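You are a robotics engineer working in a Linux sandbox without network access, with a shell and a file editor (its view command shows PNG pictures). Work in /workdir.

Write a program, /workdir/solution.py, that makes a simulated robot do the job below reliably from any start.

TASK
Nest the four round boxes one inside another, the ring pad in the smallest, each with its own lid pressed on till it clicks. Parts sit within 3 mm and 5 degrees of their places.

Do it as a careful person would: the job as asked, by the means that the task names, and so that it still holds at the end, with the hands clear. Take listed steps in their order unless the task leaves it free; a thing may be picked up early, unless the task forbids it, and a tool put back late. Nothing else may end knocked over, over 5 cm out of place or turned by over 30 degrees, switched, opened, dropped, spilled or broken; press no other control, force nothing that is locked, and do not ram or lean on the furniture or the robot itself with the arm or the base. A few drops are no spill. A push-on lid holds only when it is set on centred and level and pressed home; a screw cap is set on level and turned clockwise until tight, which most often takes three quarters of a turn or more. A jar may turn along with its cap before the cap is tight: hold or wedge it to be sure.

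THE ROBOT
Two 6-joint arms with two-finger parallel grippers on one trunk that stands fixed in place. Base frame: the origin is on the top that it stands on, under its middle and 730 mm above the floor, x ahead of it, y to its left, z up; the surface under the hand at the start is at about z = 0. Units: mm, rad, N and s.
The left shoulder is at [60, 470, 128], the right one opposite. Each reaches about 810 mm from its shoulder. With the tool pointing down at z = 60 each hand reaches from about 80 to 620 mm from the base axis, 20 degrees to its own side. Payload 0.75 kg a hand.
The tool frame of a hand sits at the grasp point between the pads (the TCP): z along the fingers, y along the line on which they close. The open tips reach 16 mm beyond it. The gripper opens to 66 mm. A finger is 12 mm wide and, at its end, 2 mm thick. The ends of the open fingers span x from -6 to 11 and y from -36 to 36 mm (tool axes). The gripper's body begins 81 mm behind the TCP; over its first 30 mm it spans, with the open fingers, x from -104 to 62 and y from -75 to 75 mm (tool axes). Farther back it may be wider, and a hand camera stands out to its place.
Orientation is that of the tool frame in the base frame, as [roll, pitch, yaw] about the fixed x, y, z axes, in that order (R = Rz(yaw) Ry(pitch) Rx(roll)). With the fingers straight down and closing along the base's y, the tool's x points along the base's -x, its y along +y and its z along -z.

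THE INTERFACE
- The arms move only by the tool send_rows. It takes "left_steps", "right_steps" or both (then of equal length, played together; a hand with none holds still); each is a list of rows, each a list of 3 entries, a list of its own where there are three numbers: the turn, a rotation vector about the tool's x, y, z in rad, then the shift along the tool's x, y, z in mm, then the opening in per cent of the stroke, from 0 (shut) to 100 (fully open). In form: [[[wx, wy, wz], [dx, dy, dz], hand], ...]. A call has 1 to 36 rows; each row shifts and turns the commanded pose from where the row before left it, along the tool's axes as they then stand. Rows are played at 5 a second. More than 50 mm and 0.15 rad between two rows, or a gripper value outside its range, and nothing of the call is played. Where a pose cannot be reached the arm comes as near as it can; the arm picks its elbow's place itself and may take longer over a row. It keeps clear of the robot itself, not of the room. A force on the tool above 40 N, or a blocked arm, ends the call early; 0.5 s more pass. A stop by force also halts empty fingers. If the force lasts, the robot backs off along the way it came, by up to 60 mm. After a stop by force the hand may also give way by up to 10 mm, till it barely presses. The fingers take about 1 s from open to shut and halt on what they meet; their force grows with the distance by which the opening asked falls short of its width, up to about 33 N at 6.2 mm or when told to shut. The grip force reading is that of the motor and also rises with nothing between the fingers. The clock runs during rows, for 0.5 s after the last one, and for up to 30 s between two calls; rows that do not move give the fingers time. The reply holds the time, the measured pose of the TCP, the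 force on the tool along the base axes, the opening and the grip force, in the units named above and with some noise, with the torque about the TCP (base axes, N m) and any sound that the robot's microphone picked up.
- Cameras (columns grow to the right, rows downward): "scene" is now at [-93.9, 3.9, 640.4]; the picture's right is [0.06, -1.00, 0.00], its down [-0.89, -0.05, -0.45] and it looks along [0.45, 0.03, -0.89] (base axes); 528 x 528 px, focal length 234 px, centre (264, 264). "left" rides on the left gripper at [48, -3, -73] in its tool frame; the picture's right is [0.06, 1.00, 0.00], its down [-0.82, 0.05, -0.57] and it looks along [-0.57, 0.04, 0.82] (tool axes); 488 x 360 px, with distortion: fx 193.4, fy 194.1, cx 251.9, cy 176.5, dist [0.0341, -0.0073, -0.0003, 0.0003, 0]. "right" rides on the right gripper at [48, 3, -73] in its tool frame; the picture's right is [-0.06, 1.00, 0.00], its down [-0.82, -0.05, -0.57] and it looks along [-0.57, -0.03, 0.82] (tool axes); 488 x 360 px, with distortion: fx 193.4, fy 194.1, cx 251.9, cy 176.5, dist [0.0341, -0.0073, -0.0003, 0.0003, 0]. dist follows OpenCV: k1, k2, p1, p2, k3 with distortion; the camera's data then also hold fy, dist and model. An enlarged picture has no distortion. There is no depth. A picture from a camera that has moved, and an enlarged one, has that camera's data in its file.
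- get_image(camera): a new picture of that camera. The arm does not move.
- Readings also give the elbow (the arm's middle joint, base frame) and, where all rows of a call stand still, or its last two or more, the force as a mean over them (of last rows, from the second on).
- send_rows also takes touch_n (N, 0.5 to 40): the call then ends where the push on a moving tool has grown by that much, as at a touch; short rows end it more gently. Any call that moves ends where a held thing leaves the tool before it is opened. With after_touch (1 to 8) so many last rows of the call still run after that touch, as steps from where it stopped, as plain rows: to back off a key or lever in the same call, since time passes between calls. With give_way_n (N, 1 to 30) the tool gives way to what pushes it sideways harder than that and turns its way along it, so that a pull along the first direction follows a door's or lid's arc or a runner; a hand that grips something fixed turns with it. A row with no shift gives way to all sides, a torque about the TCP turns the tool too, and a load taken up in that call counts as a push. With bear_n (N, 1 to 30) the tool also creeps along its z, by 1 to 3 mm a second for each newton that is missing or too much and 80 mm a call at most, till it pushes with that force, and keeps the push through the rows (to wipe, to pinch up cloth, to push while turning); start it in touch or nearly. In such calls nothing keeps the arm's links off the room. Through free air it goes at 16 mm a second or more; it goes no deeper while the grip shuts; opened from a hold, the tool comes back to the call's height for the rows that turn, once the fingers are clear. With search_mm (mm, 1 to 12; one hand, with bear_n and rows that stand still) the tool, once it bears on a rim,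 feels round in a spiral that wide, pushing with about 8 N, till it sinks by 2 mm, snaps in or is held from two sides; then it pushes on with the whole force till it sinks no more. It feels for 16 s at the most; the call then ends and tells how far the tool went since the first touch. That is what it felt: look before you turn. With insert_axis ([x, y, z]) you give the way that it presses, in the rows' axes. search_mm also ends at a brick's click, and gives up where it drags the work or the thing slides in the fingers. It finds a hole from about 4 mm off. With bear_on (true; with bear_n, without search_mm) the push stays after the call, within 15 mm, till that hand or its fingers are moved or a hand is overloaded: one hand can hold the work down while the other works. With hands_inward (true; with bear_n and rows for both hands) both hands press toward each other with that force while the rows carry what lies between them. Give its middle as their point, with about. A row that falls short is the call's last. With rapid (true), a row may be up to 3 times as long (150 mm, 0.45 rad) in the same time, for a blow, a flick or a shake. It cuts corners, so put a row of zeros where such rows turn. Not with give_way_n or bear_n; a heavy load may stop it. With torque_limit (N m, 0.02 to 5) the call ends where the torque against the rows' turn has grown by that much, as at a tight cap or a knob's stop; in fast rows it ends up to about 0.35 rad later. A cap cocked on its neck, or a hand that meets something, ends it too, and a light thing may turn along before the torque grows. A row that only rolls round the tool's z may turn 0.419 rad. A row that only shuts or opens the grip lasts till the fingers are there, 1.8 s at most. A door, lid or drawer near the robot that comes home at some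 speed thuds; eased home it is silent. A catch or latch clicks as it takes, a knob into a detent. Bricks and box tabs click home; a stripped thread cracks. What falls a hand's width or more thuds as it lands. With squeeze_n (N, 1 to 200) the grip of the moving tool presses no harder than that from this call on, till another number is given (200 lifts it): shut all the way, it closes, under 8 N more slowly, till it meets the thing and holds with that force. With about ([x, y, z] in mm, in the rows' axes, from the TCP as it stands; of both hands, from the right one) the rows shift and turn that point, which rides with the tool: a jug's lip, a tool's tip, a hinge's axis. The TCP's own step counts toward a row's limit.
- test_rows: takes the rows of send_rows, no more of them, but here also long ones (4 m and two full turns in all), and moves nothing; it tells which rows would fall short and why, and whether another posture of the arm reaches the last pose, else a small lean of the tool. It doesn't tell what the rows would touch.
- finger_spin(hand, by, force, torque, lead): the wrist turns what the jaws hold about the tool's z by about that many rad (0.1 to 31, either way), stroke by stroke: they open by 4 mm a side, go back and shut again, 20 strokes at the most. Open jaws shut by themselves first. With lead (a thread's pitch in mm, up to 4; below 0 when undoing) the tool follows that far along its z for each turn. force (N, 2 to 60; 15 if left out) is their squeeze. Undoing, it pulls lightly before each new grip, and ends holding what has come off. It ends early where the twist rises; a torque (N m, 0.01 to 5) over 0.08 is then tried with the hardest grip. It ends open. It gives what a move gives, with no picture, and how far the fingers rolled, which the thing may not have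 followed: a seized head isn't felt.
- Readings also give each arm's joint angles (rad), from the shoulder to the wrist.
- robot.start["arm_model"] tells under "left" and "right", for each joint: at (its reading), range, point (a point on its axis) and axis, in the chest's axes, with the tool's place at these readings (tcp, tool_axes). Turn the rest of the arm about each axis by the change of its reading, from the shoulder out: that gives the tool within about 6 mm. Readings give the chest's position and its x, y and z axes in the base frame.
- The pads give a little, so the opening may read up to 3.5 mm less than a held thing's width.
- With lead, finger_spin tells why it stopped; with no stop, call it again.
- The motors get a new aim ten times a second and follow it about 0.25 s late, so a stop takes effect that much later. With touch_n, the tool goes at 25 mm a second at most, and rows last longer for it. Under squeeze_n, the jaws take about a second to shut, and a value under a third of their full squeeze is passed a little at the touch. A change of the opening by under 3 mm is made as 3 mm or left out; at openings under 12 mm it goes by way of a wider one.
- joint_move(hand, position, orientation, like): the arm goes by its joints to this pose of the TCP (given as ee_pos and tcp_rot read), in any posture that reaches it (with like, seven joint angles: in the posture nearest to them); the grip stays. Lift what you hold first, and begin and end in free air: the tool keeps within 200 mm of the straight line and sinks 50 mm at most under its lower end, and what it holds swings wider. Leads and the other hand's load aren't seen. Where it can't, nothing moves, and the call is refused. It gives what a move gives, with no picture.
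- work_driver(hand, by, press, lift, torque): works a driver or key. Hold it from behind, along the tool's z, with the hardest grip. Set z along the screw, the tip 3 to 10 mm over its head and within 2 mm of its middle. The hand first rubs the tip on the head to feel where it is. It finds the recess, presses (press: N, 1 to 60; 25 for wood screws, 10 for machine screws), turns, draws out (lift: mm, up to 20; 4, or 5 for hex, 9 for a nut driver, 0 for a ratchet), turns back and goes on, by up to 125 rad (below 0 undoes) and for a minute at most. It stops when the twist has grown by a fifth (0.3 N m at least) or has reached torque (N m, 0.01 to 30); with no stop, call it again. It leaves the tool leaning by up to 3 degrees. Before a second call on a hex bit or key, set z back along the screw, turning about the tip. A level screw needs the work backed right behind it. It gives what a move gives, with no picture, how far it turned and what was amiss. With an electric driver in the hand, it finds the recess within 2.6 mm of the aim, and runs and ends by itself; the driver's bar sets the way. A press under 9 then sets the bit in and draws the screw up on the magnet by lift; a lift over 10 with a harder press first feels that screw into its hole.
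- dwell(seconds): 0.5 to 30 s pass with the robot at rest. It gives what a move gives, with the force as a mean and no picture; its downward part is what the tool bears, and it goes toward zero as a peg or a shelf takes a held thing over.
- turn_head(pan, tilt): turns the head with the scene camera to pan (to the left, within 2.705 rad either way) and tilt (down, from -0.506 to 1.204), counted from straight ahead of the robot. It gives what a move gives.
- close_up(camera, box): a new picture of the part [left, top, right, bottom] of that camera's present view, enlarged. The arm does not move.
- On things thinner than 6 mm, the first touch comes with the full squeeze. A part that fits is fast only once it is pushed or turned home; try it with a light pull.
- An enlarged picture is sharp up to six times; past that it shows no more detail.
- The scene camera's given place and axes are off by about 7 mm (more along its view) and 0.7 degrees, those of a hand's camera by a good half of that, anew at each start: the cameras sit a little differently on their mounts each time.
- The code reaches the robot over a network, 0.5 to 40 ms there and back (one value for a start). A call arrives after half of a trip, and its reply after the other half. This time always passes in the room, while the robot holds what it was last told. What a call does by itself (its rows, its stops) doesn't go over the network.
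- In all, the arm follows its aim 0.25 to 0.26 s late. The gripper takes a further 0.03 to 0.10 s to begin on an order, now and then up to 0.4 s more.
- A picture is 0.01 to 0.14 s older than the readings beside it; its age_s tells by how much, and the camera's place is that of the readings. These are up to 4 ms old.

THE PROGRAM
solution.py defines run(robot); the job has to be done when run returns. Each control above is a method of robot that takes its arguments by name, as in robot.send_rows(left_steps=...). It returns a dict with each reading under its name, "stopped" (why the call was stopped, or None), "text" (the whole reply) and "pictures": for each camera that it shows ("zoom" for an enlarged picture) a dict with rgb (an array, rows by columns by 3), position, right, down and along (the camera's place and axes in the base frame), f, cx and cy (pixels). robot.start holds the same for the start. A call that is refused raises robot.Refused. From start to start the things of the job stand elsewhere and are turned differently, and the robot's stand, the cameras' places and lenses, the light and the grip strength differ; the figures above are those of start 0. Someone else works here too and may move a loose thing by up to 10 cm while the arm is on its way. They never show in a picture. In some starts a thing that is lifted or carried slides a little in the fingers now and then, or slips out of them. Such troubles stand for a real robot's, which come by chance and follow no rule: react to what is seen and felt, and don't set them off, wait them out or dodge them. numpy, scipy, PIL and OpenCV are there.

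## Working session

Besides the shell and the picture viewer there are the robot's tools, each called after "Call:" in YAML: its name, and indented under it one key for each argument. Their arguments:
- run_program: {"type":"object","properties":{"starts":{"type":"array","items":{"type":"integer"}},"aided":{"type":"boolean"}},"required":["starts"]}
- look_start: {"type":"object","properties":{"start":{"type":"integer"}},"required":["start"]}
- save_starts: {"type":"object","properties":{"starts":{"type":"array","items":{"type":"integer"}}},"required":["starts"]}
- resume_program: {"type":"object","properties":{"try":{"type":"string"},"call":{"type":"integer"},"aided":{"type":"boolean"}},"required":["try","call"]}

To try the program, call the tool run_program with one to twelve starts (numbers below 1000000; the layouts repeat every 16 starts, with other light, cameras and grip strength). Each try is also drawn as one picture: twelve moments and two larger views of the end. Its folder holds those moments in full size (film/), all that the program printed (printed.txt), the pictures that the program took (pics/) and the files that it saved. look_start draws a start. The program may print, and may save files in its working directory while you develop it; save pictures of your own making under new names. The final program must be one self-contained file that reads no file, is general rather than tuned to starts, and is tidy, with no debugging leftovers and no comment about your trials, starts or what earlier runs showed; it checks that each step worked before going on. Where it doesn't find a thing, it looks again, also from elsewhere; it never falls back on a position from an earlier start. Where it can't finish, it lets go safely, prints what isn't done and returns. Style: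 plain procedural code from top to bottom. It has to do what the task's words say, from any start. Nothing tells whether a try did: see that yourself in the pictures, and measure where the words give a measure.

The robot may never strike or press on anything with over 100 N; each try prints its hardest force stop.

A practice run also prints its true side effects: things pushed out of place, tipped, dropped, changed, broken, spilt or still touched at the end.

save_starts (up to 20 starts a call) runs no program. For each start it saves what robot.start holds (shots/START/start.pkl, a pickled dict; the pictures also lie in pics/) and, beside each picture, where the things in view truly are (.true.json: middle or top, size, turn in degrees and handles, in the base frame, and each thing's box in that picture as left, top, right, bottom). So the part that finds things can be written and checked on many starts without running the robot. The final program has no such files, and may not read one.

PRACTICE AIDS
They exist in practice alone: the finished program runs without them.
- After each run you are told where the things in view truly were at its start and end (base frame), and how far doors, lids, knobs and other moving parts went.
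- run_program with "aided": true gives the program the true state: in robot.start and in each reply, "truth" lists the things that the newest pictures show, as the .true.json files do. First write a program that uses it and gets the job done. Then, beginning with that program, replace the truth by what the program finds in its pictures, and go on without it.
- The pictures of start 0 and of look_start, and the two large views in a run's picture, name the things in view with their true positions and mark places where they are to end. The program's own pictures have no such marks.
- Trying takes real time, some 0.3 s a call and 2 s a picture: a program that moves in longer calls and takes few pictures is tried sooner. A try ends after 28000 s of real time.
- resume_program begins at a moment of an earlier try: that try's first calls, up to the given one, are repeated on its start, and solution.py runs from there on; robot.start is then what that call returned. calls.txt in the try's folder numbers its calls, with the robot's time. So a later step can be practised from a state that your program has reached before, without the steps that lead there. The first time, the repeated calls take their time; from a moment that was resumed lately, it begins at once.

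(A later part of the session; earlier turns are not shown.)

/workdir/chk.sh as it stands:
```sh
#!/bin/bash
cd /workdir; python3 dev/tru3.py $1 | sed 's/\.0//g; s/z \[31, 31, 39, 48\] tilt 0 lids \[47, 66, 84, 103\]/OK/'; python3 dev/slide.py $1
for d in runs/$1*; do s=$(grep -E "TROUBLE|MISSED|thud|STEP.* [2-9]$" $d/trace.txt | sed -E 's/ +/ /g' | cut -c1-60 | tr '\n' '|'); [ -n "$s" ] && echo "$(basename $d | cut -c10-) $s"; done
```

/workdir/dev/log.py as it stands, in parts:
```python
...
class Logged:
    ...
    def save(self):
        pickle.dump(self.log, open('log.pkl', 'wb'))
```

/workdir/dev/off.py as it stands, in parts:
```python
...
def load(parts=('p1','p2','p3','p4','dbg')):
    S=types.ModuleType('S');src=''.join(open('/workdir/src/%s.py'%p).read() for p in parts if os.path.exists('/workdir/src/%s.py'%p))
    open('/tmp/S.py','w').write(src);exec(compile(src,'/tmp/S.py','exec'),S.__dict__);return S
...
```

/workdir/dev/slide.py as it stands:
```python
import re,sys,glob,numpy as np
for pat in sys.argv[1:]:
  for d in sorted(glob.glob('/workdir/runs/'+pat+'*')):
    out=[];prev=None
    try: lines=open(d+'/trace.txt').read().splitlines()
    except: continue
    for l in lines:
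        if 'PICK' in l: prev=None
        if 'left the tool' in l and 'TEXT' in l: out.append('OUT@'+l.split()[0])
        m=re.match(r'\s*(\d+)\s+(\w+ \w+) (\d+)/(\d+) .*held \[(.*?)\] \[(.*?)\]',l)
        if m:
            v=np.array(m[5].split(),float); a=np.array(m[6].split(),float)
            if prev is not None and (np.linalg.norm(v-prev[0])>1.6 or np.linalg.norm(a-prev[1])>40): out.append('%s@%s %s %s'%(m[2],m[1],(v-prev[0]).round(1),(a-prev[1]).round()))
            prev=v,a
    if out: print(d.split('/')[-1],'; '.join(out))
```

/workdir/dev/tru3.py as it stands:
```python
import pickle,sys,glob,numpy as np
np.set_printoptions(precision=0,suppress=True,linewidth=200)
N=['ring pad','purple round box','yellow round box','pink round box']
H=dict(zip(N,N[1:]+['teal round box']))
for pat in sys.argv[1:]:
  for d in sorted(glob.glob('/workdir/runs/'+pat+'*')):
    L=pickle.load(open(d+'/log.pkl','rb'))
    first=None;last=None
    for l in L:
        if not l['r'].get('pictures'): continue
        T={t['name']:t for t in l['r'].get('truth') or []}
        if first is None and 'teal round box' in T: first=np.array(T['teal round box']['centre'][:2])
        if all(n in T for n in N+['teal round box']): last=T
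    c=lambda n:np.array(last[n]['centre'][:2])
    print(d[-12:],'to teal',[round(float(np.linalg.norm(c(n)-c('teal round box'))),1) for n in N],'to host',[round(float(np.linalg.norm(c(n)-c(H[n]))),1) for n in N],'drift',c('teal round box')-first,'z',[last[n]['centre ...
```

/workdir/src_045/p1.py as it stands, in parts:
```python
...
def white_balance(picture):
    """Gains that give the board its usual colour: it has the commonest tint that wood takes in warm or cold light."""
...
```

Call:
run_program:
  starts: [40025,40026,40027,40028,40029,40030,40031,40032,40033,40034,40035,40036]
  aided: true

```text
start 40025: the program ran to its end; ended at 478 s after 323 calls; force stops 0; side effects: none; picture: runs/047_start40025/film.png
truly, at the start (base frame, mm): pink round box middle [204.0, -212.0, 45.0], turned 162.0 degrees; yellow round box middle [486.0, 155.0, 34.0], turned -7.0 degrees; purple round box middle [201.0, -93.0, 22.0], turned -114.0 degrees; ring pad middle [212.0, 9.0, 20.0], turned 126.0 degrees; teal round lid middle [270.0, 321.0, 28.0], turned -61.0 degrees; pink round lid middle [448.0, -273.0, 26.0], turned -54.0 degrees; yellow round lid middle [493.0, 330.0, 21.0], turned -35.0 degrees; purple round lid middle [495.0, -4.0, 23.0], turned -151.0 degrees; teal round box middle [345.0, 5.0, 57.0], turned -90.0 degrees; round box board middle [345.0, 5.0, 5.0], turned 90.0 degrees
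truly, at the end (base frame, mm): teal round lid middle [344.0, 5.0, 103.0], turned -83.0 degrees

start 40026: the program ran to its end; ended at 517 s after 344 calls; force stops 0; side effects: none; picture: runs/047_start40026/film.png
truly, at the start (base frame, mm): pink round box middle [202.0, -271.0, 45.0], turned -104.0 degrees; yellow round box middle [420.0, 203.0, 34.0], turned 169.0 degrees; purple round box middle [160.0, 37.0, 22.0], turned -93.0 degrees; ring pad middle [170.0, 110.0, 20.0], turned -90.0 degrees; teal round lid middle [233.0, 240.0, 28.0], turned -90.0 degrees; pink round lid middle [373.0, -277.0, 26.0], turned -74.0 degrees; yellow round lid middle [403.0, 331.0, 25.0], turned -128.0 degrees; purple round lid middle [413.0, -57.0, 23.0], turned 2.0 degrees; teal round box middle [295.0, 5.0, 57.0], turned -90.0 degrees; round box board middle [295.0, 5.0, 5.0], turned 90.0 degrees
truly, at the end (base frame, mm): teal round lid middle [294.0, 6.0, 103.0], turned -100.0 degrees

start 40027: the program ran to its end; ended at 540 s after 346 calls; force stops 0; side effects: none; picture: runs/047_start40027/film.png
truly, at the start (base frame, mm): pink round box middle [213.0, -243.0, 45.0], turned -172.0 degrees; yellow round box middle [471.0, 153.0, 34.0], turned -4.0 degrees; purple round box middle [201.0, -62.0, 22.0], turned -113.0 degrees; ring pad middle [205.0, 10.0, 20.0], turned 138.0 degrees; teal round lid middle [268.0, 142.0, 28.0], turned -173.0 degrees; pink round lid middle [415.0, -232.0, 26.0], turned 21.0 degrees; yellow round lid middle [432.0, 289.0, 24.0], turned 4.0 degrees; purple round lid middle [497.0, -91.0, 23.0], turned 58.0 degrees; teal round box middle [345.0, -45.0, 57.0],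 turned -90.0 degrees; round box board middle [345.0, -45.0, 5.0], turned 90.0 degrees
truly, at the end (base frame, mm): teal round lid middle [345.0, -45.0, 103.0], turned -176.0 degrees; teal round box middle [345.0, -45.0, 57.0], turned -92.0 degrees; round box board middle [345.0, -45.0, 5.0], turned 90.0 degrees

start 40028: the program ran to its end; ended at 523 s after 346 calls; force stops 0; side effects: none; picture: runs/047_start40028/film.png
truly, at the start (base frame, mm): pink round box middle [171.0, -289.0, 45.0], turned -91.0 degrees; yellow round box middle [438.0, 137.0, 34.0], turned -176.0 degrees; purple round box middle [155.0, -62.0, 22.0], turned -47.0 degrees; ring pad middle [170.0, 110.0, 20.0], turned -90.0 degrees; teal round lid middle [220.0, 304.0, 28.0], turned 39.0 degrees; pink round lid middle [430.0, -297.0, 24.0], turned 83.0 degrees; yellow round lid middle [450.0, 303.0, 23.0], turned 23.0 degrees; purple round lid middle [460.0, 38.0, 22.0], turned -144.0 degrees; teal round box middle [295.0, 5.0, 57.0], turned -90.0 degrees; round box board middle [295.0, 5.0, 5.0], turned 90.0 degrees
truly, at the end (base frame, mm): teal round lid middle [296.0, 5.0, 103.0], turned 21.0 degrees

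start 40029: the program ran to its end; ended at 550 s after 344 calls; force stops 0; side effects: none; picture: runs/047_start40029/film.png
truly, at the start (base frame, mm): pink round box middle [248.0, -228.0, 45.0], turned -13.0 degrees; yellow round box middle [384.0, 109.0, 34.0], turned -10.0 degrees; purple round box middle [214.0, -15.0, 22.0], turned 147.0 degrees; ring pad middle [220.0, 60.0, 20.0], turned -90.0 degrees; teal round lid middle [268.0, 269.0, 28.0], turned 11.0 degrees; pink round lid middle [453.0, -368.0, 25.0], turned 51.0 degrees; yellow round lid middle [471.0, 248.0, 25.0], turned -64.0 degrees; purple round lid middle [478.0, -80.0, 23.0], turned 81.0 degrees; teal round box middle [345.0, -45.0, 57.0], turned -90.0 degrees; round box board middle [345.0, -45.0, 5.0], turned 90.0 degrees
truly, at the end (base frame, mm): teal round lid middle [346.0, -45.0, 103.0], turned -6.0 degrees; teal round box middle [346.0, -45.0, 57.0], turned -90.0 degrees; round box board middle [345.0, -45.0, 5.0], turned 90.0 degrees

start 40030: the program ran to its end; ended at 493 s after 332 calls; force stops 0; side effects: none; picture: runs/047_start40030/film.png
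truly, at the start (base frame, mm): pink round box middle [127.0, -276.0, 44.0], turned 149.0 degrees; yellow round box middle [439.0, 66.0, 34.0], turned -23.0 degrees; purple round box middle [183.0, -140.0, 22.0], turned -117.0 degrees; ring pad middle [145.0, -15.0, 20.0], turned -153.0 degrees; teal round lid middle [217.0, 234.0, 28.0], turned -78.0 degrees; pink round lid middle [378.0, -177.0, 26.0], turned 97.0 degrees; yellow round lid middle [435.0, 235.0, 25.0], turned 123.0 degrees; purple round lid middle [260.0, -201.0, 23.0], turned 98.0 degrees; teal round box middle [295.0, 5.0, 57.0], turned -90.0 degrees; round box board middle [295.0, 5.0, 5.0], turned 90.0 degrees
truly, at the end (base frame, mm): teal round lid middle [295.0, 6.0, 103.0], turned -84.0 degrees

start 40031: the program ran to its end; ended at 621 s after 393 calls; force stops 0; side effects: none; picture: runs/047_start40031/film.png
truly, at the start (base frame, mm): pink round box middle [182.0, -294.0, 45.0], turned -43.0 degrees; yellow round box middle [510.0, 117.0, 33.0], turned 24.0 degrees; purple round box middle [216.0, -152.0, 22.0], turned 16.0 degrees; ring pad middle [249.0, 67.0, 20.0], turned 167.0 degrees; teal round lid middle [283.0, 190.0, 28.0], turned -90.0 degrees; pink round lid middle [400.0, -295.0, 26.0], turned -5.0 degrees; yellow round lid middle [445.0, 230.0, 25.0], turned -90.0 degrees; purple round lid middle [480.0, -127.0, 23.0], turned -44.0 degrees; teal round box middle [345.0, -45.0, 57.0], turned -90.0 degrees; round box board middle [345.0, -45.0, 5.0], turned 90.0 degrees
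truly, at the end (base frame, mm): teal round lid middle [345.0, -45.0, 103.0], turned -100.0 degrees; teal round box middle [345.0, -45.0, 57.0], turned -90.0 degrees
Setback: the purple box is not where it should be

start 40032: the program ran to its end; ended at 544 s after 367 calls; force stops 0; side effects: none; picture: runs/047_start40032/film.png
truly, at the start (base frame, mm): pink round box middle [151.0, -274.0, 45.0], turned 16.0 degrees; yellow round box middle [401.0, 136.0, 34.0], turned -106.0 degrees; purple round box middle [118.0, -97.0, 22.0], turned 144.0 degrees; ring pad middle [100.0, -25.0, 20.0], turned -48.0 degrees; teal round lid middle [177.0, 292.0, 28.0], turned -169.0 degrees; pink round lid middle [354.0, -170.0, 26.0], turned 98.0 degrees; yellow round lid middle [348.0, 330.0, 25.0], turned 98.0 degrees; purple round lid middle [402.0, 10.0, 23.0], turned -98.0 degrees; teal round box middle [245.0, 5.0, 57.0], turned -90.0 degrees; round box board middle [245.0, 5.0, 5.0], turned 90.0 degrees
truly, at the end (base frame, mm): teal round lid middle [246.0, 5.0, 103.0], turned 178.0 degrees

start 40033: the program ran to its end; ended at 536 s after 364 calls; force stops 0; side effects: none; picture: runs/047_start40033/film.png
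truly, at the start (base frame, mm): pink round box middle [147.0, -266.0, 45.0], turned -121.0 degrees; yellow round box middle [440.0, 147.0, 34.0], turned 15.0 degrees; purple round box middle [143.0, -8.0, 22.0], turned -97.0 degrees; ring pad middle [169.0, 77.0, 20.0], turned 113.0 degrees; teal round lid middle [223.0, 299.0, 28.0], turned 69.0 degrees; pink round lid middle [393.0, -229.0, 26.0], turned 81.0 degrees; yellow round lid middle [412.0, 284.0, 25.0], turned 29.0 degrees; purple round lid middle [446.0, -8.0, 23.0], turned 94.0 degrees; teal round box middle [295.0, 5.0, 57.0], turned -90.0 degrees; round box board middle [295.0, 5.0, 5.0], turned 90.0 degrees
truly, at the end (base frame, mm): teal round lid middle [295.0, 6.0, 103.0], turned 52.0 degrees
Setback: the grey pad is not where it should be

start 40034: the program ran to its end; ended at 588 s after 371 calls; force stops 0; side effects: none; picture: runs/047_start40034/film.png
truly, at the start (base frame, mm): pink round box middle [249.0, -391.0, 43.0], turned 157.0 degrees; yellow round box middle [486.0, 102.0, 34.0], turned 10.0 degrees; purple round box middle [204.0, -128.0, 22.0], turned 159.0 degrees; ring pad middle [237.0, 45.0, 20.0], turned 89.0 degrees; teal round lid middle [289.0, 256.0, 28.0], turned -71.0 degrees; pink round lid middle [484.0, -298.0, 26.0], turned -35.0 degrees; yellow round lid middle [480.0, 264.0, 23.0], turned -47.0 degrees; purple round lid middle [306.0, -182.0, 23.0], turned -19.0 degrees; teal round box middle [345.0, -45.0, 57.0], turned -90.0 degrees; round box board middle [345.0, -45.0, 5.0], turned 90.0 degrees
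truly, at the end (base frame, mm): teal round lid middle [345.0, -46.0, 103.0], turned -90.0 degrees; teal round box middle [345.0, -46.0, 57.0], turned -89.0 degrees; round box board middle [345.0, -45.0, 5.0], turned 90.0 degrees

start 40035: the program ran to its end; ended at 475 s after 320 calls; force stops 0; side effects: none; picture: runs/047_start40035/film.png
truly, at the start (base frame, mm): pink round box middle [136.0, -297.0, 45.0], turned 104.0 degrees; yellow round box middle [459.0, 117.0, 33.0], turned 103.0 degrees; purple round box middle [196.0, -159.0, 22.0], turned -119.0 degrees; ring pad middle [183.0, 91.0, 20.0], turned 167.0 degrees; teal round lid middle [233.0, 240.0, 28.0], turned -90.0 degrees; pink round lid middle [400.0, -288.0, 26.0], turned 35.0 degrees; yellow round lid middle [429.0, 346.0, 21.0], turned 129.0 degrees; purple round lid middle [432.0, 8.0, 23.0], turned 28.0 degrees; teal round box middle [295.0, 5.0, 57.0], turned -90.0 degrees; round box board middle [295.0, 5.0, 5.0], turned 90.0 degrees
truly, at the end (base frame, mm): teal round lid middle [295.0, 6.0, 103.0], turned -100.0 degrees

start 40036: the program ran to its end; ended at 470 s after 320 calls; force stops 0; side effects: none; picture: runs/047_start40036/film.png
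truly, at the start (base frame, mm): pink round box middle [173.0, -255.0, 45.0], turned 161.0 degrees; yellow round box middle [449.0, 114.0, 34.0], turned 92.0 degrees; purple round box middle [151.0, -38.0, 22.0], turned 177.0 degrees; ring pad middle [149.0, 58.0, 20.0], turned 69.0 degrees; teal round lid middle [233.0, 240.0, 28.0], turned -90.0 degrees; pink round lid middle [387.0, -182.0, 26.0], turned 103.0 degrees; yellow round lid middle [393.0, 354.0, 22.0], turned 113.0 degrees; purple round lid middle [366.0, -337.0, 20.0], turned -168.0 degrees; teal round box middle [295.0, 5.0, 57.0], turned -90.0 degrees; round box board middle [295.0, 5.0, 5.0], turned 90.0 degrees
truly, at the end (base frame, mm): teal round lid middle [295.0, 5.0, 103.0], turned -101.0 degrees
```

```bash
cd /workdir && ./chk.sh 047; cp final_046.py solution.py; md5sum solution.py
```

```text
7_start40025 to teal [1.4, 1, 1.4, 1] to host [1, 1, 1, 1] drift [-1.  0.] OK
7_start40026 to teal [2, 1.4, 1, 1.4] to host [1.4, 1, 1, 1.4] drift [-1.  1.] OK
7_start40027 to teal [0, 1.4, 1.4, 0] to host [1.4, 2, 1.4, 0] drift [0. 0.] OK
7_start40028 to teal [2.2, 1, 1, 1] to host [1.4, 0, 0, 1] drift [1. 0.] OK
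7_start40029 to teal [1.4, 0, 1, 1] to host [1.4, 1, 0, 1] drift [1. 0.] OK
7_start40030 to teal [1.4, 1, 1, 1] to host [1, 1.4, 1.4, 1] drift [0. 1.] OK
7_start40031 to teal [1, 0, 0, 0] to host [1, 0, 0, 0] drift [0. 0.] OK
7_start40032 to teal [1, 1, 0, 0] to host [1.4, 1, 0, 0] drift [1. 0.] OK
7_start40033 to teal [2.8, 1.4, 1, 1] to host [1.4, 1, 1.4, 1] drift [0. 1.] OK
7_start40034 to teal [0, 0, 0, 1] to host [0, 0, 1, 1] drift [ 0. -1.] OK
7_start40035 to teal [2.2, 1, 0, 1] to host [1.4, 1, 1, 1] drift [0. 1.] OK
7_start40036 to teal [1, 1, 1, 1] to host [1.4, 0, 0, 1] drift [0. 0.] OK
047_start40029 grey pad@60 [0.3 0.  2.3] [6. 0.]
047_start40031 yellow lid@419 [ 0.7 -0.2  2.2] [ 0. -3.]
047_start40032 purple lid@108 [1.2 0.  0.7] [-54.   0.]
047_start40034 grey pad@56 [0.4 0.  2.8] [7. 0.]
047_start40035 pink box@157 [0.7 0.4 2.1] [-8.  8.]; pink box@164 [-0.1  0.   1.6] [ 2. -6.]
047_start40036 pink box@173 [ 0.   0.5 13.3] [ -9. -35.]
40031  110 TROUBLE the purple box is not where it should be| 141 MISSED purple box 83 258|
40033  47 TROUBLE the grey pad is not where it should be|
40035  87 MISSED purple box 28 100|
c80fa65f468a38ab366777df364db072  solution.py
```

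Call:
run_program:
  starts: [70005,70006,70007,70008,71017,72010,73004,74013,75006,76015,77008,78002]

```text
start 70005: the program ran to its end; ended at 702 s after 456 calls; force stops 0; side effects: none; picture: runs/048_start70005/film.png
truly, at the start (base frame, mm): pink round box middle [170.0, -280.0, 45.0], turned -28.0 degrees; yellow round box middle [390.0, 170.0, 34.0], turned -90.0 degrees; purple round box middle [190.0, -120.0, 22.0], turned -90.0 degrees; ring pad middle [147.0, -23.0, 20.0], turned 41.0 degrees; teal round lid middle [219.0, 325.0, 28.0], turned 31.0 degrees; pink round lid middle [392.0, -256.0, 26.0], turned -48.0 degrees; yellow round lid middle [426.0, 288.0, 25.0], turned 28.0 degrees; purple round lid middle [405.0, -105.0, 23.0], turned -90.0 degrees; teal round box middle [295.0, 5.0, 57.0], turned -90.0 degrees; round box board middle [295.0, 5.0, 5.0], turned 90.0 degrees
truly, at the end (base frame, mm): teal round lid middle [293.0, 5.0, 103.0], turned 8.0 degrees
Setback: the teal box is not where it should be
Setback: the teal box is not where it should be
Setback: the teal lid is not where it should be

start 70006: the program ran to its end; ended at 510 s after 340 calls; force stops 0; side effects: none; picture: runs/048_start70006/film.png
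truly, at the start (base frame, mm): pink round box middle [184.0, -282.0, 45.0], turned 88.0 degrees; yellow round box middle [450.0, 141.0, 34.0], turned 77.0 degrees; purple round box middle [159.0, -158.0, 22.0], turned 40.0 degrees; ring pad middle [175.0, 23.0, 20.0], turned 5.0 degrees; teal round lid middle [223.0, 302.0, 28.0], turned -56.0 degrees; pink round lid middle [353.0, -273.0, 26.0], turned 5.0 degrees; yellow round lid middle [441.0, 296.0, 25.0], turned 149.0 degrees; purple round lid middle [435.0, -95.0, 23.0], turned 74.0 degrees; teal round box middle [295.0, 5.0, 57.0], turned -90.0 degrees; round box board middle [295.0, 5.0, 5.0], turned 90.0 degrees
truly, at the end (base frame, mm): teal round lid middle [296.0, 4.0, 103.0], turned -74.0 degrees

start 70007: the program ran to its end; ended at 596 s after 380 calls; force stops 0; side effects: none; picture: runs/048_start70007/film.png
truly, at the start (base frame, mm): pink round box middle [246.0, -269.0, 45.0], turned -157.0 degrees; yellow round box middle [479.0, 212.0, 34.0], turned -130.0 degrees; purple round box middle [206.0, 89.0, 22.0], turned 124.0 degrees; ring pad middle [230.0, -9.0, 20.0], turned 103.0 degrees; teal round lid middle [280.0, 344.0, 28.0], turned -42.0 degrees; pink round lid middle [432.0, -281.0, 25.0], turned 139.0 degrees; yellow round lid middle [486.0, 356.0, 23.0], turned -148.0 degrees; teal round box middle [345.0, 55.0, 57.0], turned -90.0 degrees; round box board middle [345.0, 55.0, 5.0], turned 90.0 degrees
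truly, at the end (base frame, mm): teal round lid middle [346.0, 54.0, 103.0], turned -68.0 degrees; teal round box middle [346.0, 54.0, 57.0], turned -91.0 degrees; round box board middle [345.0, 55.0, 5.0], turned 90.0 degrees

start 70008: the program ran to its end; ended at 485 s after 322 calls; force stops 0; side effects: none; picture: runs/048_start70008/film.png
truly, at the start (base frame, mm): pink round box middle [172.0, -287.0, 44.0], turned 177.0 degrees; yellow round box middle [460.0, 138.0, 34.0], turned -161.0 degrees; purple round box middle [219.0, -97.0, 22.0], turned -28.0 degrees; ring pad middle [230.0, -13.0, 20.0], turned -103.0 degrees; teal round lid middle [278.0, 210.0, 28.0], turned 81.0 degrees; pink round lid middle [334.0, -379.0, 26.0], turned -13.0 degrees; yellow round lid middle [467.0, 262.0, 25.0], turned -69.0 degrees; purple round lid middle [503.0, -159.0, 23.0], turned 28.0 degrees; teal round box middle [345.0, -45.0, 57.0], turned -90.0 degrees; round box board middle [345.0, -45.0, 5.0], turned 90.0 degrees
truly, at the end (base frame, mm): teal round lid middle [346.0, -45.0, 103.0], turned 70.0 degrees; teal round box middle [346.0, -45.0, 57.0], turned -91.0 degrees; round box board middle [345.0, -45.0, 5.0], turned 90.0 degrees

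start 71017: the program ran to its end; ended at 546 s after 364 calls; force stops 0; side effects: none; picture: runs/048_start71017/film.png
truly, at the start (base frame, mm): pink round box middle [204.0, -212.0, 45.0], turned 162.0 degrees; yellow round box middle [486.0, 155.0, 34.0], turned -7.0 degrees; purple round box middle [201.0, -93.0, 22.0], turned -114.0 degrees; ring pad middle [212.0, 9.0, 20.0], turned 126.0 degrees; teal round lid middle [270.0, 321.0, 28.0], turned -61.0 degrees; pink round lid middle [448.0, -273.0, 26.0], turned -54.0 degrees; yellow round lid middle [493.0, 330.0, 21.0], turned -35.0 degrees; purple round lid middle [495.0, -4.0, 23.0], turned -151.0 degrees; teal round box middle [345.0, 5.0, 57.0], turned -90.0 degrees; round box board middle [345.0, 5.0, 5.0], turned 90.0 degrees
truly, at the end (base frame, mm): teal round lid middle [345.0, 5.0, 103.0], turned -84.0 degrees

start 72010: the program ran to its end; ended at 507 s after 337 calls; force stops 0; side effects: none; picture: runs/048_start72010/film.png
truly, at the start (base frame, mm): pink round box middle [202.0, -271.0, 45.0], turned -104.0 degrees; yellow round box middle [420.0, 203.0, 34.0], turned 169.0 degrees; purple round box middle [160.0, 37.0, 22.0], turned -93.0 degrees; ring pad middle [170.0, 110.0, 20.0], turned -90.0 degrees; teal round lid middle [233.0, 240.0, 28.0], turned -90.0 degrees; pink round lid middle [373.0, -277.0, 26.0], turned -74.0 degrees; yellow round lid middle [403.0, 331.0, 25.0], turned -128.0 degrees; purple round lid middle [413.0, -57.0, 23.0], turned 2.0 degrees; teal round box middle [295.0, 5.0, 57.0], turned -90.0 degrees; round box board middle [295.0, 5.0, 5.0], turned 90.0 degrees
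truly, at the end (base frame, mm): teal round lid middle [295.0, 5.0, 103.0], turned -100.0 degrees

start 73004: the program ran to its end; ended at 672 s after 600 calls; force stops 0; side effects: none; picture: runs/048_start73004/film.png
truly, at the start (base frame, mm): pink round box middle [171.0, -289.0, 45.0], turned -91.0 degrees; yellow round box middle [438.0, 137.0, 34.0], turned -176.0 degrees; purple round box middle [155.0, -62.0, 22.0], turned -47.0 degrees; ring pad middle [170.0, 110.0, 20.0], turned -90.0 degrees; teal round lid middle [220.0, 304.0, 28.0], turned 39.0 degrees; pink round lid middle [430.0, -297.0, 24.0], turned 83.0 degrees; yellow round lid middle [450.0, 303.0, 23.0], turned 23.0 degrees; purple round lid middle [460.0, 38.0, 22.0], turned -144.0 degrees; teal round box middle [295.0, 5.0, 57.0], turned -90.0 degrees; round box board middle [295.0, 5.0, 5.0], turned 90.0 degrees
truly, at the end (base frame, mm): pink round box middle [171.0, -289.0, 45.0], turned -91.0 degrees; yellow round box middle [438.0, 137.0, 34.0], turned -176.0 degrees; purple round box middle [155.0, -62.0, 22.0], turned -47.0 degrees; ring pad middle [170.0, 110.0, 20.0], turned -90.0 degrees; teal round lid middle [220.0, 304.0, 28.0], turned 39.0 degrees; pink round lid middle [430.0, -297.0, 24.0], turned 83.0 degrees; yellow round lid middle [450.0, 303.0, 23.0], turned 23.0 degrees; purple round lid middle [460.0, 38.0, 22.0], turned -144.0 degrees
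t show the fingertips
Setback: the left camera does not show the fingertips
Setback: the left camera does not show the fingertips
Setback: the left camera does not show the fingertips
Setback: the left camera does not show the fingertips
Setback: the left camera does not show the fingertips
Setback: the left camera does not show the fingertips
Setback: the left camera does not show the fingertips
Setback: the left camera does not show the fingertips
Setback: the left camera does not show the fingertips
Setback: the left camera does not show the fingertips
Setback: the left camera does not show the fingertips
Setback: the left camera does not show the fingertips
Setback: the left camera does not show the fingertips
Setback: the left camera does not show the fingertips
Setback: the left camera does not show the fingertips
Setback: the left camera does not show the fingertips
Setback: the left camera does not show the fingertips
Setback: the left camera does not show the fingertips
Setback: the left camera does not show the fingertips
Setback: the left camera does not show the fingertips
Setback: the left camera does not show the fingertips
Setback: the left camera does not show the fingertips
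Setback: the left camera does not show the fingertips
Setback: the left camera does not show the fingertips
Setback: the left camera does not show the fingertips
Setback: the left camera does not show the fingertips
Setback: the left camera does not show the fingertips
Setback: the left camera does not show the fingertips
Setback: the left camera does not show the fingertips
Setback: the left camera does not show the fingertips
Setback: the left camera does not show the fingertips
Setback: the left camera does not show the fingertips
Setback: the left camera does not show the fingertips
Setback: the left camera does not show the fingertips
Setback: the left camera does not show the fingertips
Setback: the left camera does not show the fingertips
Setback: the left camera does not show the fingertips
Setback: the left camera does not show the fingertips
Not done: the ring pad in the purple box
Not done: the lid on the purple box
Not done: the pink box in the teal one
Not done: the yellow box in the pink one
Not done: the purple box in the middle of the yellow one
Not done: the lid on the yellow box
Not done: the yellow box in the middle of the pink one
Not done: the lid on the pink box
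Not done: the pink box in the middle of the teal one
Not done: the lid on the teal box

start 74013: the program ran to its end; ended at 577 s after 358 calls; force stops 0; side effects: none; picture: runs/048_start74013/film.png
truly, at the start (base frame, mm): pink round box middle [248.0, -228.0, 45.0], turned -13.0 degrees; yellow round box middle [384.0, 109.0, 34.0], turned -10.0 degrees; purple round box middle [214.0, -15.0, 22.0], turned 147.0 degrees; ring pad middle [220.0, 60.0, 20.0], turned -90.0 degrees; teal round lid middle [268.0, 269.0, 28.0], turned 11.0 degrees; pink round lid middle [453.0, -368.0, 25.0], turned 51.0 degrees; yellow round lid middle [471.0, 248.0, 25.0], turned -64.0 degrees; purple round lid middle [478.0, -80.0, 23.0], turned 81.0 degrees; teal round box middle [345.0, -45.0, 57.0], turned -90.0 degrees; round box board middle [345.0, -45.0, 5.0], turned 90.0 degrees
truly, at the end (base frame, mm): teal round lid middle [345.0, -44.0, 103.0], turned -5.0 degrees; teal round box middle [345.0, -44.0, 57.0], turned -90.0 degrees

start 75006: the program ran to its end; ended at 473 s after 321 calls; force stops 0; side effects: none; picture: runs/048_start75006/film.png
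truly, at the start (base frame, mm): pink round box middle [127.0, -276.0, 44.0], turned 149.0 degrees; yellow round box middle [439.0, 66.0, 34.0], turned -23.0 degrees; purple round box middle [183.0, -140.0, 22.0], turned -117.0 degrees; ring pad middle [145.0, -15.0, 20.0], turned -153.0 degrees; teal round lid middle [217.0, 234.0, 28.0], turned -78.0 degrees; pink round lid middle [378.0, -177.0, 26.0], turned 97.0 degrees; yellow round lid middle [435.0, 235.0, 25.0], turned 123.0 degrees; purple round lid middle [260.0, -201.0, 23.0], turned 98.0 degrees; teal round box middle [295.0, 5.0, 57.0], turned -90.0 degrees; round box board middle [295.0, 5.0, 5.0], turned 90.0 degrees
truly, at the end (base frame, mm): teal round lid middle [295.0, 6.0, 103.0], turned -89.0 degrees

start 76015: the program ran to its end; ended at 523 s after 336 calls; force stops 0; side effects: none; picture: runs/048_start76015/film.png
truly, at the start (base frame, mm): pink round box middle [182.0, -294.0, 45.0], turned -43.0 degrees; yellow round box middle [510.0, 117.0, 33.0], turned 24.0 degrees; purple round box middle [216.0, -152.0, 22.0], turned 16.0 degrees; ring pad middle [249.0, 67.0, 20.0], turned 167.0 degrees; teal round lid middle [283.0, 190.0, 28.0], turned -90.0 degrees; pink round lid middle [400.0, -295.0, 26.0], turned -5.0 degrees; yellow round lid middle [445.0, 230.0, 25.0], turned -90.0 degrees; purple round lid middle [480.0, -127.0, 23.0], turned -44.0 degrees; teal round box middle [345.0, -45.0, 57.0], turned -90.0 degrees; round box board middle [345.0, -45.0, 5.0], turned 90.0 degrees
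truly, at the end (base frame, mm): teal round lid middle [345.0, -44.0, 103.0], turned -100.0 degrees; teal round box middle [345.0, -44.0, 57.0], turned -90.0 degrees; round box board middle [345.0, -45.0, 5.0], turned 90.0 degrees

start 77008: the program ran to its end; ended at 492 s after 334 calls; force stops 0; side effects: none; picture: runs/048_start77008/film.png
truly, at the start (base frame, mm): pink round box middle [151.0, -274.0, 45.0], turned 17.0 degrees; yellow round box middle [401.0, 136.0, 34.0], turned -105.0 degrees; purple round box middle [118.0, -97.0, 22.0], turned 144.0 degrees; ring pad middle [100.0, -25.0, 20.0], turned -48.0 degrees; teal round lid middle [177.0, 292.0, 28.0], turned -169.0 degrees; pink round lid middle [354.0, -170.0, 26.0], turned 98.0 degrees; yellow round lid middle [348.0, 330.0, 25.0], turned 98.0 degrees; purple round lid middle [402.0, 10.0, 23.0], turned -98.0 degrees; teal round box middle [245.0, 5.0, 57.0], turned -90.0 degrees; round box board middle [245.0, 5.0, 5.0], turned 90.0 degrees
truly, at the end (base frame, mm): teal round lid middle [245.0, 6.0, 103.0], turned 179.0 degrees

start 78002: the program ran to its end; ended at 565 s after 357 calls; force stops 0; side effects: none; picture: runs/048_start78002/film.png
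truly, at the start (base frame, mm): pink round box middle [249.0, -391.0, 43.0], turned 157.0 degrees; yellow round box middle [486.0, 102.0, 34.0], turned 10.0 degrees; purple round box middle [204.0, -128.0, 22.0], turned 159.0 degrees; ring pad middle [237.0, 45.0, 20.0], turned 89.0 degrees; teal round lid middle [289.0, 256.0, 28.0], turned -71.0 degrees; pink round lid middle [484.0, -298.0, 26.0], turned -35.0 degrees; yellow round lid middle [480.0, 264.0, 23.0], turned -47.0 degrees; purple round lid middle [306.0, -182.0, 23.0], turned -19.0 degrees; teal round box middle [345.0, -45.0, 57.0], turned -90.0 degrees; round box board middle [345.0, -45.0, 5.0], turned 90.0 degrees
truly, at the end (base frame, mm): teal round lid middle [345.0, -44.0, 103.0], turned -89.0 degrees; teal round box middle [345.0, -44.0, 57.0], turned -90.0 degrees; round box board middle [345.0, -45.0, 5.0], turned 90.0 degrees
Setback: the grey pad is not where it should be
```

```bash
cd /workdir && d=runs/048_start73004; ls $d/pics | head -24; python3 - <<'EOF'
from PIL import Image
import glob
d='/workdir/runs/048_start73004/pics/'
fs=sorted(glob.glob(d+'*_zoom.png'))[:4]
ims=[Image.open(f).convert('RGB') for f in fs]+[Image.open(d+'000_left.png').convert('RGB'),Image.open(d+'000_right.png').convert('RGB')]
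print([i.size for i in ims])
M=Image.new('RGB',(1500,740))
for k,im in enumerate(ims): M.paste(im.resize((500,370)),(500*(k%3),370*(k//3)))
M.save('/tmp/m.png')
EOF
```

```text
000_left.json
000_left.png
000_right.json
000_right.png
000_scene.json
000_scene.png
003_zoom.json
003_zoom.png
007_zoom.json
007_zoom.png
010_zoom.json
010_zoom.png
014_zoom.json
014_zoom.png
021_zoom.json
021_zoom.png
024_zoom.json
024_zoom.png
028_zoom.json
028_zoom.png
032_zoom.json
032_zoom.png
039_zoom.json
039_zoom.png
[(488, 360), (488, 360), (488, 360), (488, 360), (488, 360), (488, 360)]
```

View /tmp/m.png

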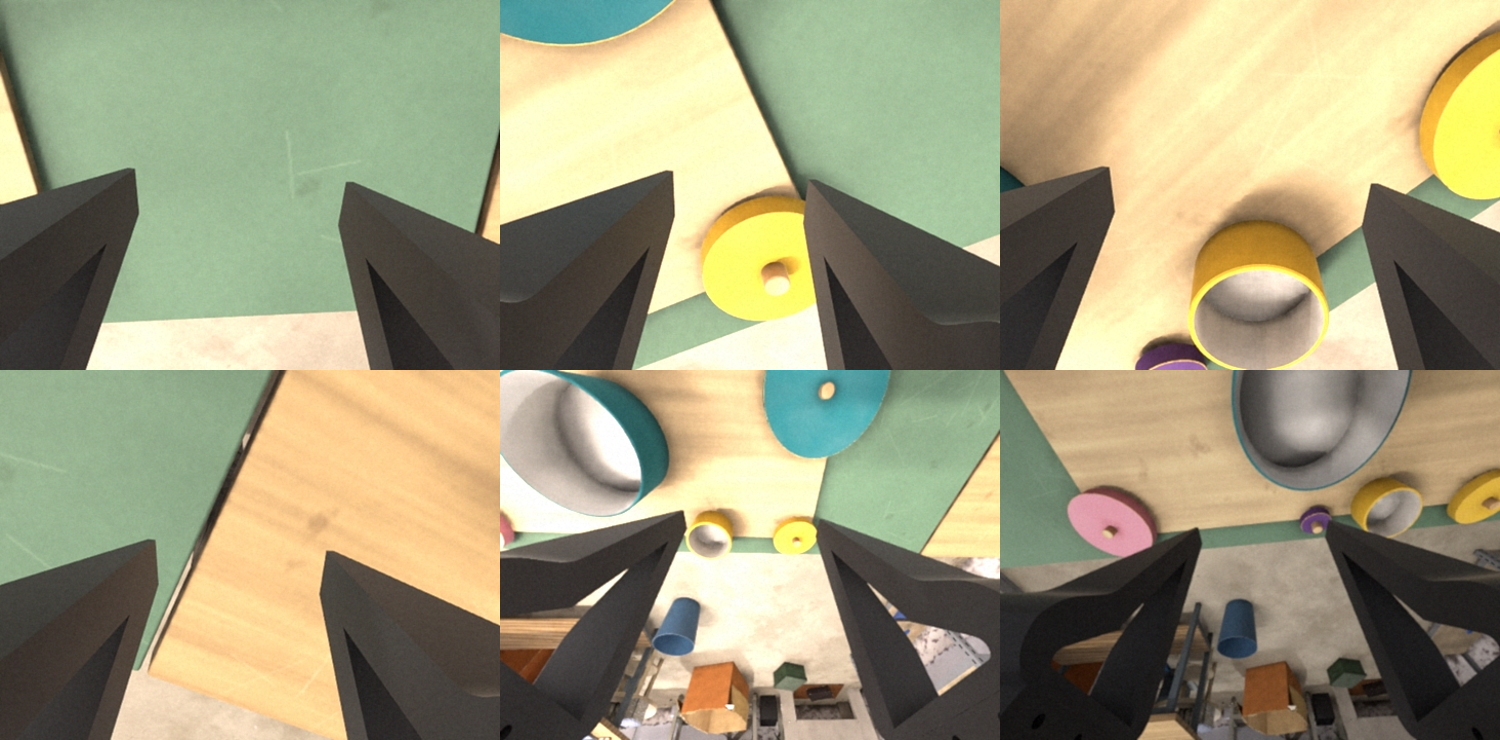

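```bash
cd /workdir && cat > dev/tips73.py <<'EOF'
import sys,json,glob,numpy as np,cv2
from PIL import Image
sys.path.insert(0,'/workdir')
import importlib
S=importlib.import_module(sys.argv[2] if len(sys.argv)>2 else 'final_046')
d='/workdir/runs/%s/pics/'%sys.argv[1]
def pic(n):
    j=json.load(open(d+n+'.json')); j['rgb']=np.array(Image.open(d+n+'.png').convert('RGB')); return j
for c in ('left','right','scene'):
    p=pic('000_'+c); print(c,S.white_balance(p), {k:v for k,v in p.items() if k!='rgb'} if c=='left' else '')
g=S.white_balance(pic('000_left'))
out=[]
for n in ('003','007','010','014'):
    p=pic(n+'_zoom'); rgb=cv2.GaussianBlur(p['rgb'].astype(np.float32)*g,(0,0),1.2)
    bright=rgb.max(2)
    between=(np.median(bright[:120])+np.median(bright[-50:,:60]))/2
    dark=((bright<between)&(np.ptp(rgb,axis=2)<0.25*bright+5))
    print(n,between,'finger raw',np.median(p['rgb'][-50:,:60].reshape(-1,3),0),'bal',np.median(rgb[-50:,:60].reshape(-1,3),0))
    out.append(np.vstack([rgb.clip(0,255).astype(np.uint8),np.repeat(dark[...,None]*255,3,2).astype(np.uint8)]))
Image.fromarray(np.hstack(out)).save('/tmp/m.png')
EOF
python3 dev/tips73.py 048_start73004
```

```text
left [1.1824776  1.0319288  0.78559357] {'position': [237.0, 207.3, 363.2], 'right': [-0.0576, 0.9983, 0.009], 'down': [0.8204, 0.0422, 0.5702], 'along': [0.5689, 0.0403, -0.8214], 'f': 193.4, 'cx': 251.9, 'cy': 176.5, 'fy': 194.1, 'dist': [0.0341, -0.0073, -0.0003, 0.0003, 0], 'model': 'radial', 'age_s': 0.02}
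right [1.033408  1.0237863 0.9428057] 
scene [1.0395732  1.0230942  0.93733263] 
003 124.9188 finger raw [52. 50. 48.] bal [62.11696  51.324593 37.927795]
007 135.78876 finger raw [59. 53. 48.] bal [69.47801  54.653435 37.425774]
010 178.45299 finger raw [49. 47. 46.] bal [56.76055  47.33897  35.639164]
014 129.27507 finger raw [59. 53. 49.] bal [69.67795  54.540993 37.97695 ]
```

View /tmp/m.png

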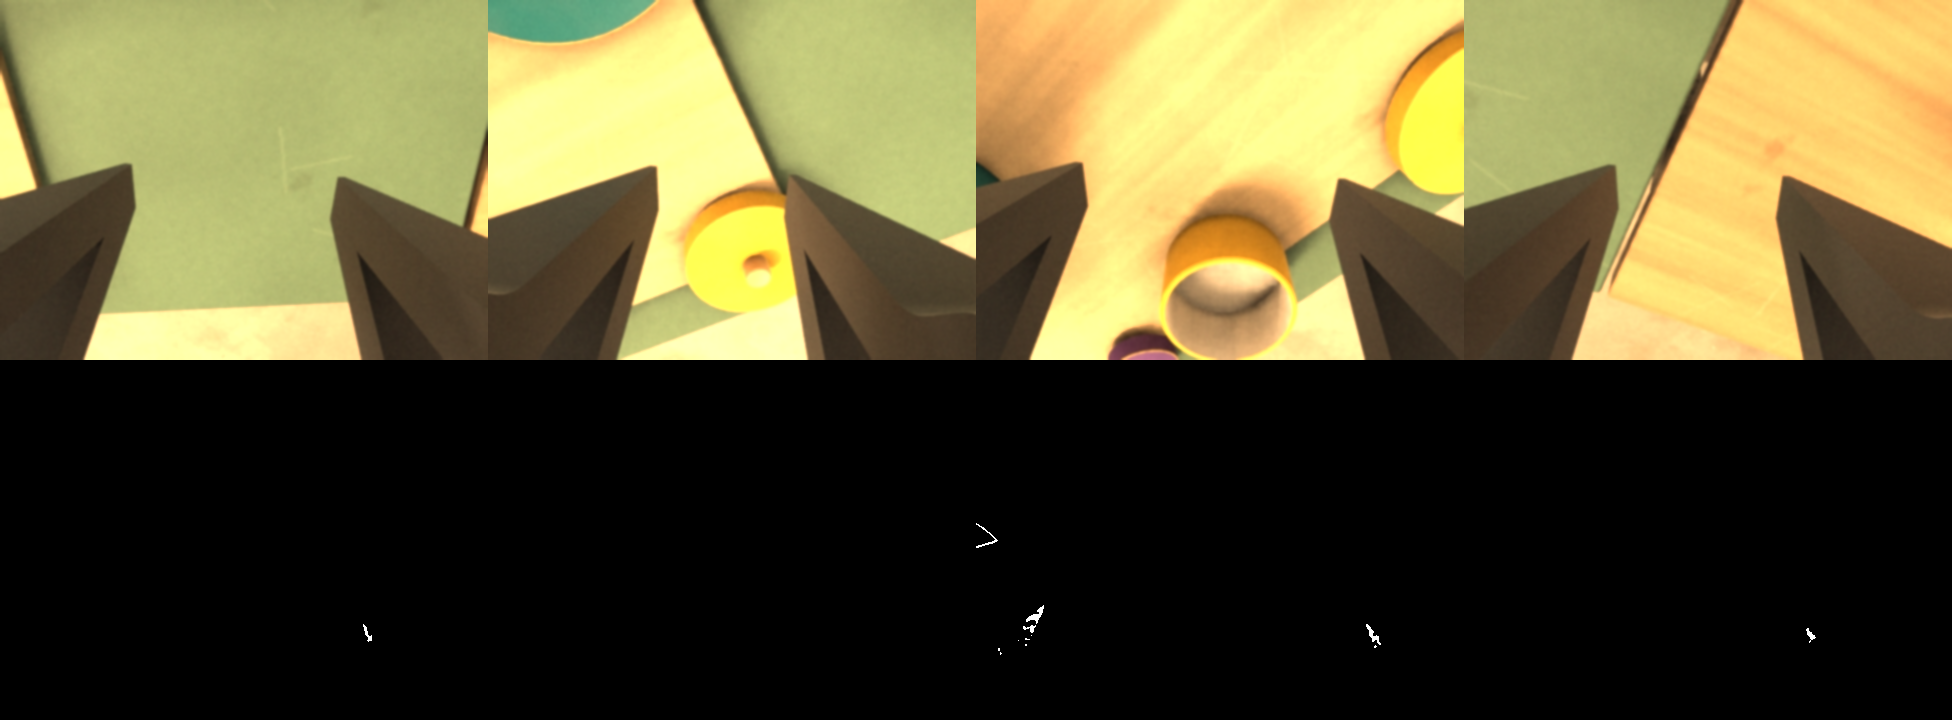

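View /workdir/runs/048_start70005/film.png

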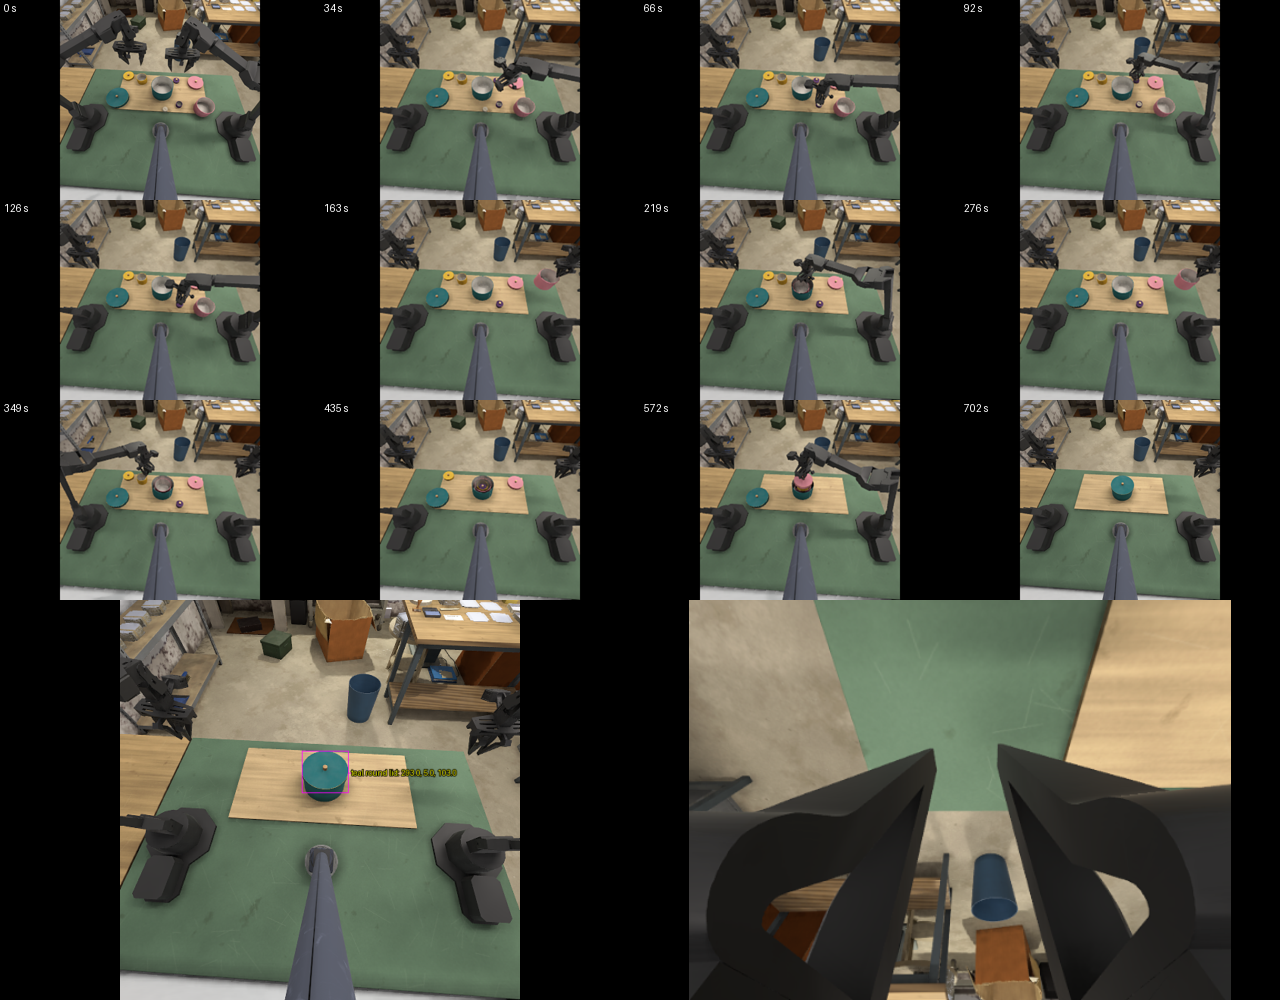

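```bash
cd /workdir && cat dev/tails.py; ls shots | wc -l; grep -n "joint_move" runs/048_start70005/calls.txt
```

```text
"""tails.py : camera qualities of the saved starts, and how well each part's true colour passes the colour test"""
from off import *
S=load()
rows=[]
for s in range(60001,60161):
    st=pickle.load(open('/workdir/shots/%d/start.pkl'%s,'rb'));r={'s':s}
    for c,p in st['pictures'].items():
        g=S.white_balance(p);v=S.new_view(p,S.given_eye(p),g)
        px=S.project(v,np.mgrid[150:430:6.0,-300:300:6.0,9:10].reshape(3,-1).T)
        px=px[np.all((px>2)&(px<np.array(v.rgb.shape[1::-1])-2),axis=1)]
        rgb=S.sample(v.rgb,px[None])[0];wood=S.likeness(rgb,'wood')>.8
        raw=p['rgb'].astype(np.float32)
        hp=raw.mean(2)-cv2.GaussianBlur(raw.mean(2),(0,0),1.5)
        n=S.sample(np.abs(hp),px[None].round())[0][wood]
        k=c[0]
        r[k+'bright']=np.median(rgb[wood].mean(1));r[k+'cast']=np.log(g[0]/g[2]);r[k+'green']=np.log(g[1]**2/g[0]/g[2])/2
        r[k+'noise']=np.median(n)/r[k+'bright']*100;r[k+'clip']=np.mean(S.sample(raw,px[None])[0][wood].max(1)>250)
        a=cv2.GaussianBlur(raw.mean(2),(0,0),.5);b=cv2.GaussianBlur(a,(0,0),1.5)
        G=lambda x:np.percentile(np.hypot(cv2.Sobel(x,-1,1,0),cv2.Sobel(x,-1,0,1)),99.3)
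        r[k+'sharp']=G(a)/G(b);r[k+'wood']=wood.mean()
    rows.append(r)
pickle.dump(rows,open('tails.pkl','wb'))
for key in ('bright','cast','green','noise','clip','sharp','wood'):
    for k in 'slr':
        v=sorted((r[k+key],r['s']%1000) for r in rows)
        print(k+key,'med %.2f'%v[80][0],'low',' '.join('%d:%.2f'%x[::-1] for x in v[:3]),'high',' '.join('%d:%.2f'%x[::-1] for x in v[-3:]))
216
1:1 1.8 s joint_move
4:4 5.1 s joint_move
100:100 155.0 s joint_move
102:102 163.3 s joint_move
170:170 269.9 s joint_move
172:172 277.0 s joint_move
420:420 650.8 s joint_move
421:421 651.5 s joint_move
455:455 701.4 s joint_move
456:456 702.2 s joint_move
```

```bash
cd /workdir && sed -n '88,100p;158,170p' runs/048_start70005/calls.txt | tr '\n' ';'; python3 - <<'EOF'
from PIL import Image,ImageDraw
import glob,sys,json,numpy as np
sys.path.insert(0,'/workdir')
import final_046 as S
d='/workdir/runs/048_start70005/pics/'
def pic(n):
    j=json.load(open(d+n+'.json')); j['rgb']=np.array(Image.open(d+n+'.png').convert('RGB')); return j
for c in ('left','right','scene'): print(c,S.white_balance(pic('000_'+c)))
fs=[f for f in sorted(glob.glob(d+'*.png')) if 90<=int(f.split('/')[-1][:3])<=99 or 160<=int(f.split('/')[-1][:3])<=169]
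print([f.split('/')[-1] for f in fs])
M=Image.new('RGB',(1600,300*((len(fs)+3)//4)))
for k,f in enumerate(fs):
    im=Image.open(f).convert('RGB').resize((400,300)); ImageDraw.Draw(im).text((2,2),f.split('/')[-1],fill=(255,0,0)); M.paste(im,(400*(k%4),300*(k//4)))
M.save('/tmp/m.png')
EOF
```

```text
88 139.5 s send_rows;89 139.5 s get_image;90 139.6 s close_up;91 146.9 s send_rows;92 146.9 s get_image;93 147.0 s close_up;94 149.9 s send_rows;95 149.9 s get_image;96 149.9 s close_up;97 153.8 s send_rows;98 153.8 s get_image;99 153.9 s close_up;100 155.0 s joint_move;158 253.6 s close_up;159 256.2 s send_rows;160 256.3 s close_up;161 258.6 s send_rows;162 260.6 s send_rows;163 262.0 s send_rows;164 264.5 s send_rows;165 264.6 s get_image;166 264.6 s close_up;167 268.8 s send_rows;168 268.8 s get_image;169 268.9 s close_up;170 269.9 s joint_move;left [1.03657    1.0110184  0.95241165]
right [1.0159637  1.0111729  0.97286355]
scene [1.0417932 1.0161543 0.9420525]
['095_zoom.png', '096_zoom.png', '097_zoom.png', '098_zoom.png', '160_zoom.png']
```

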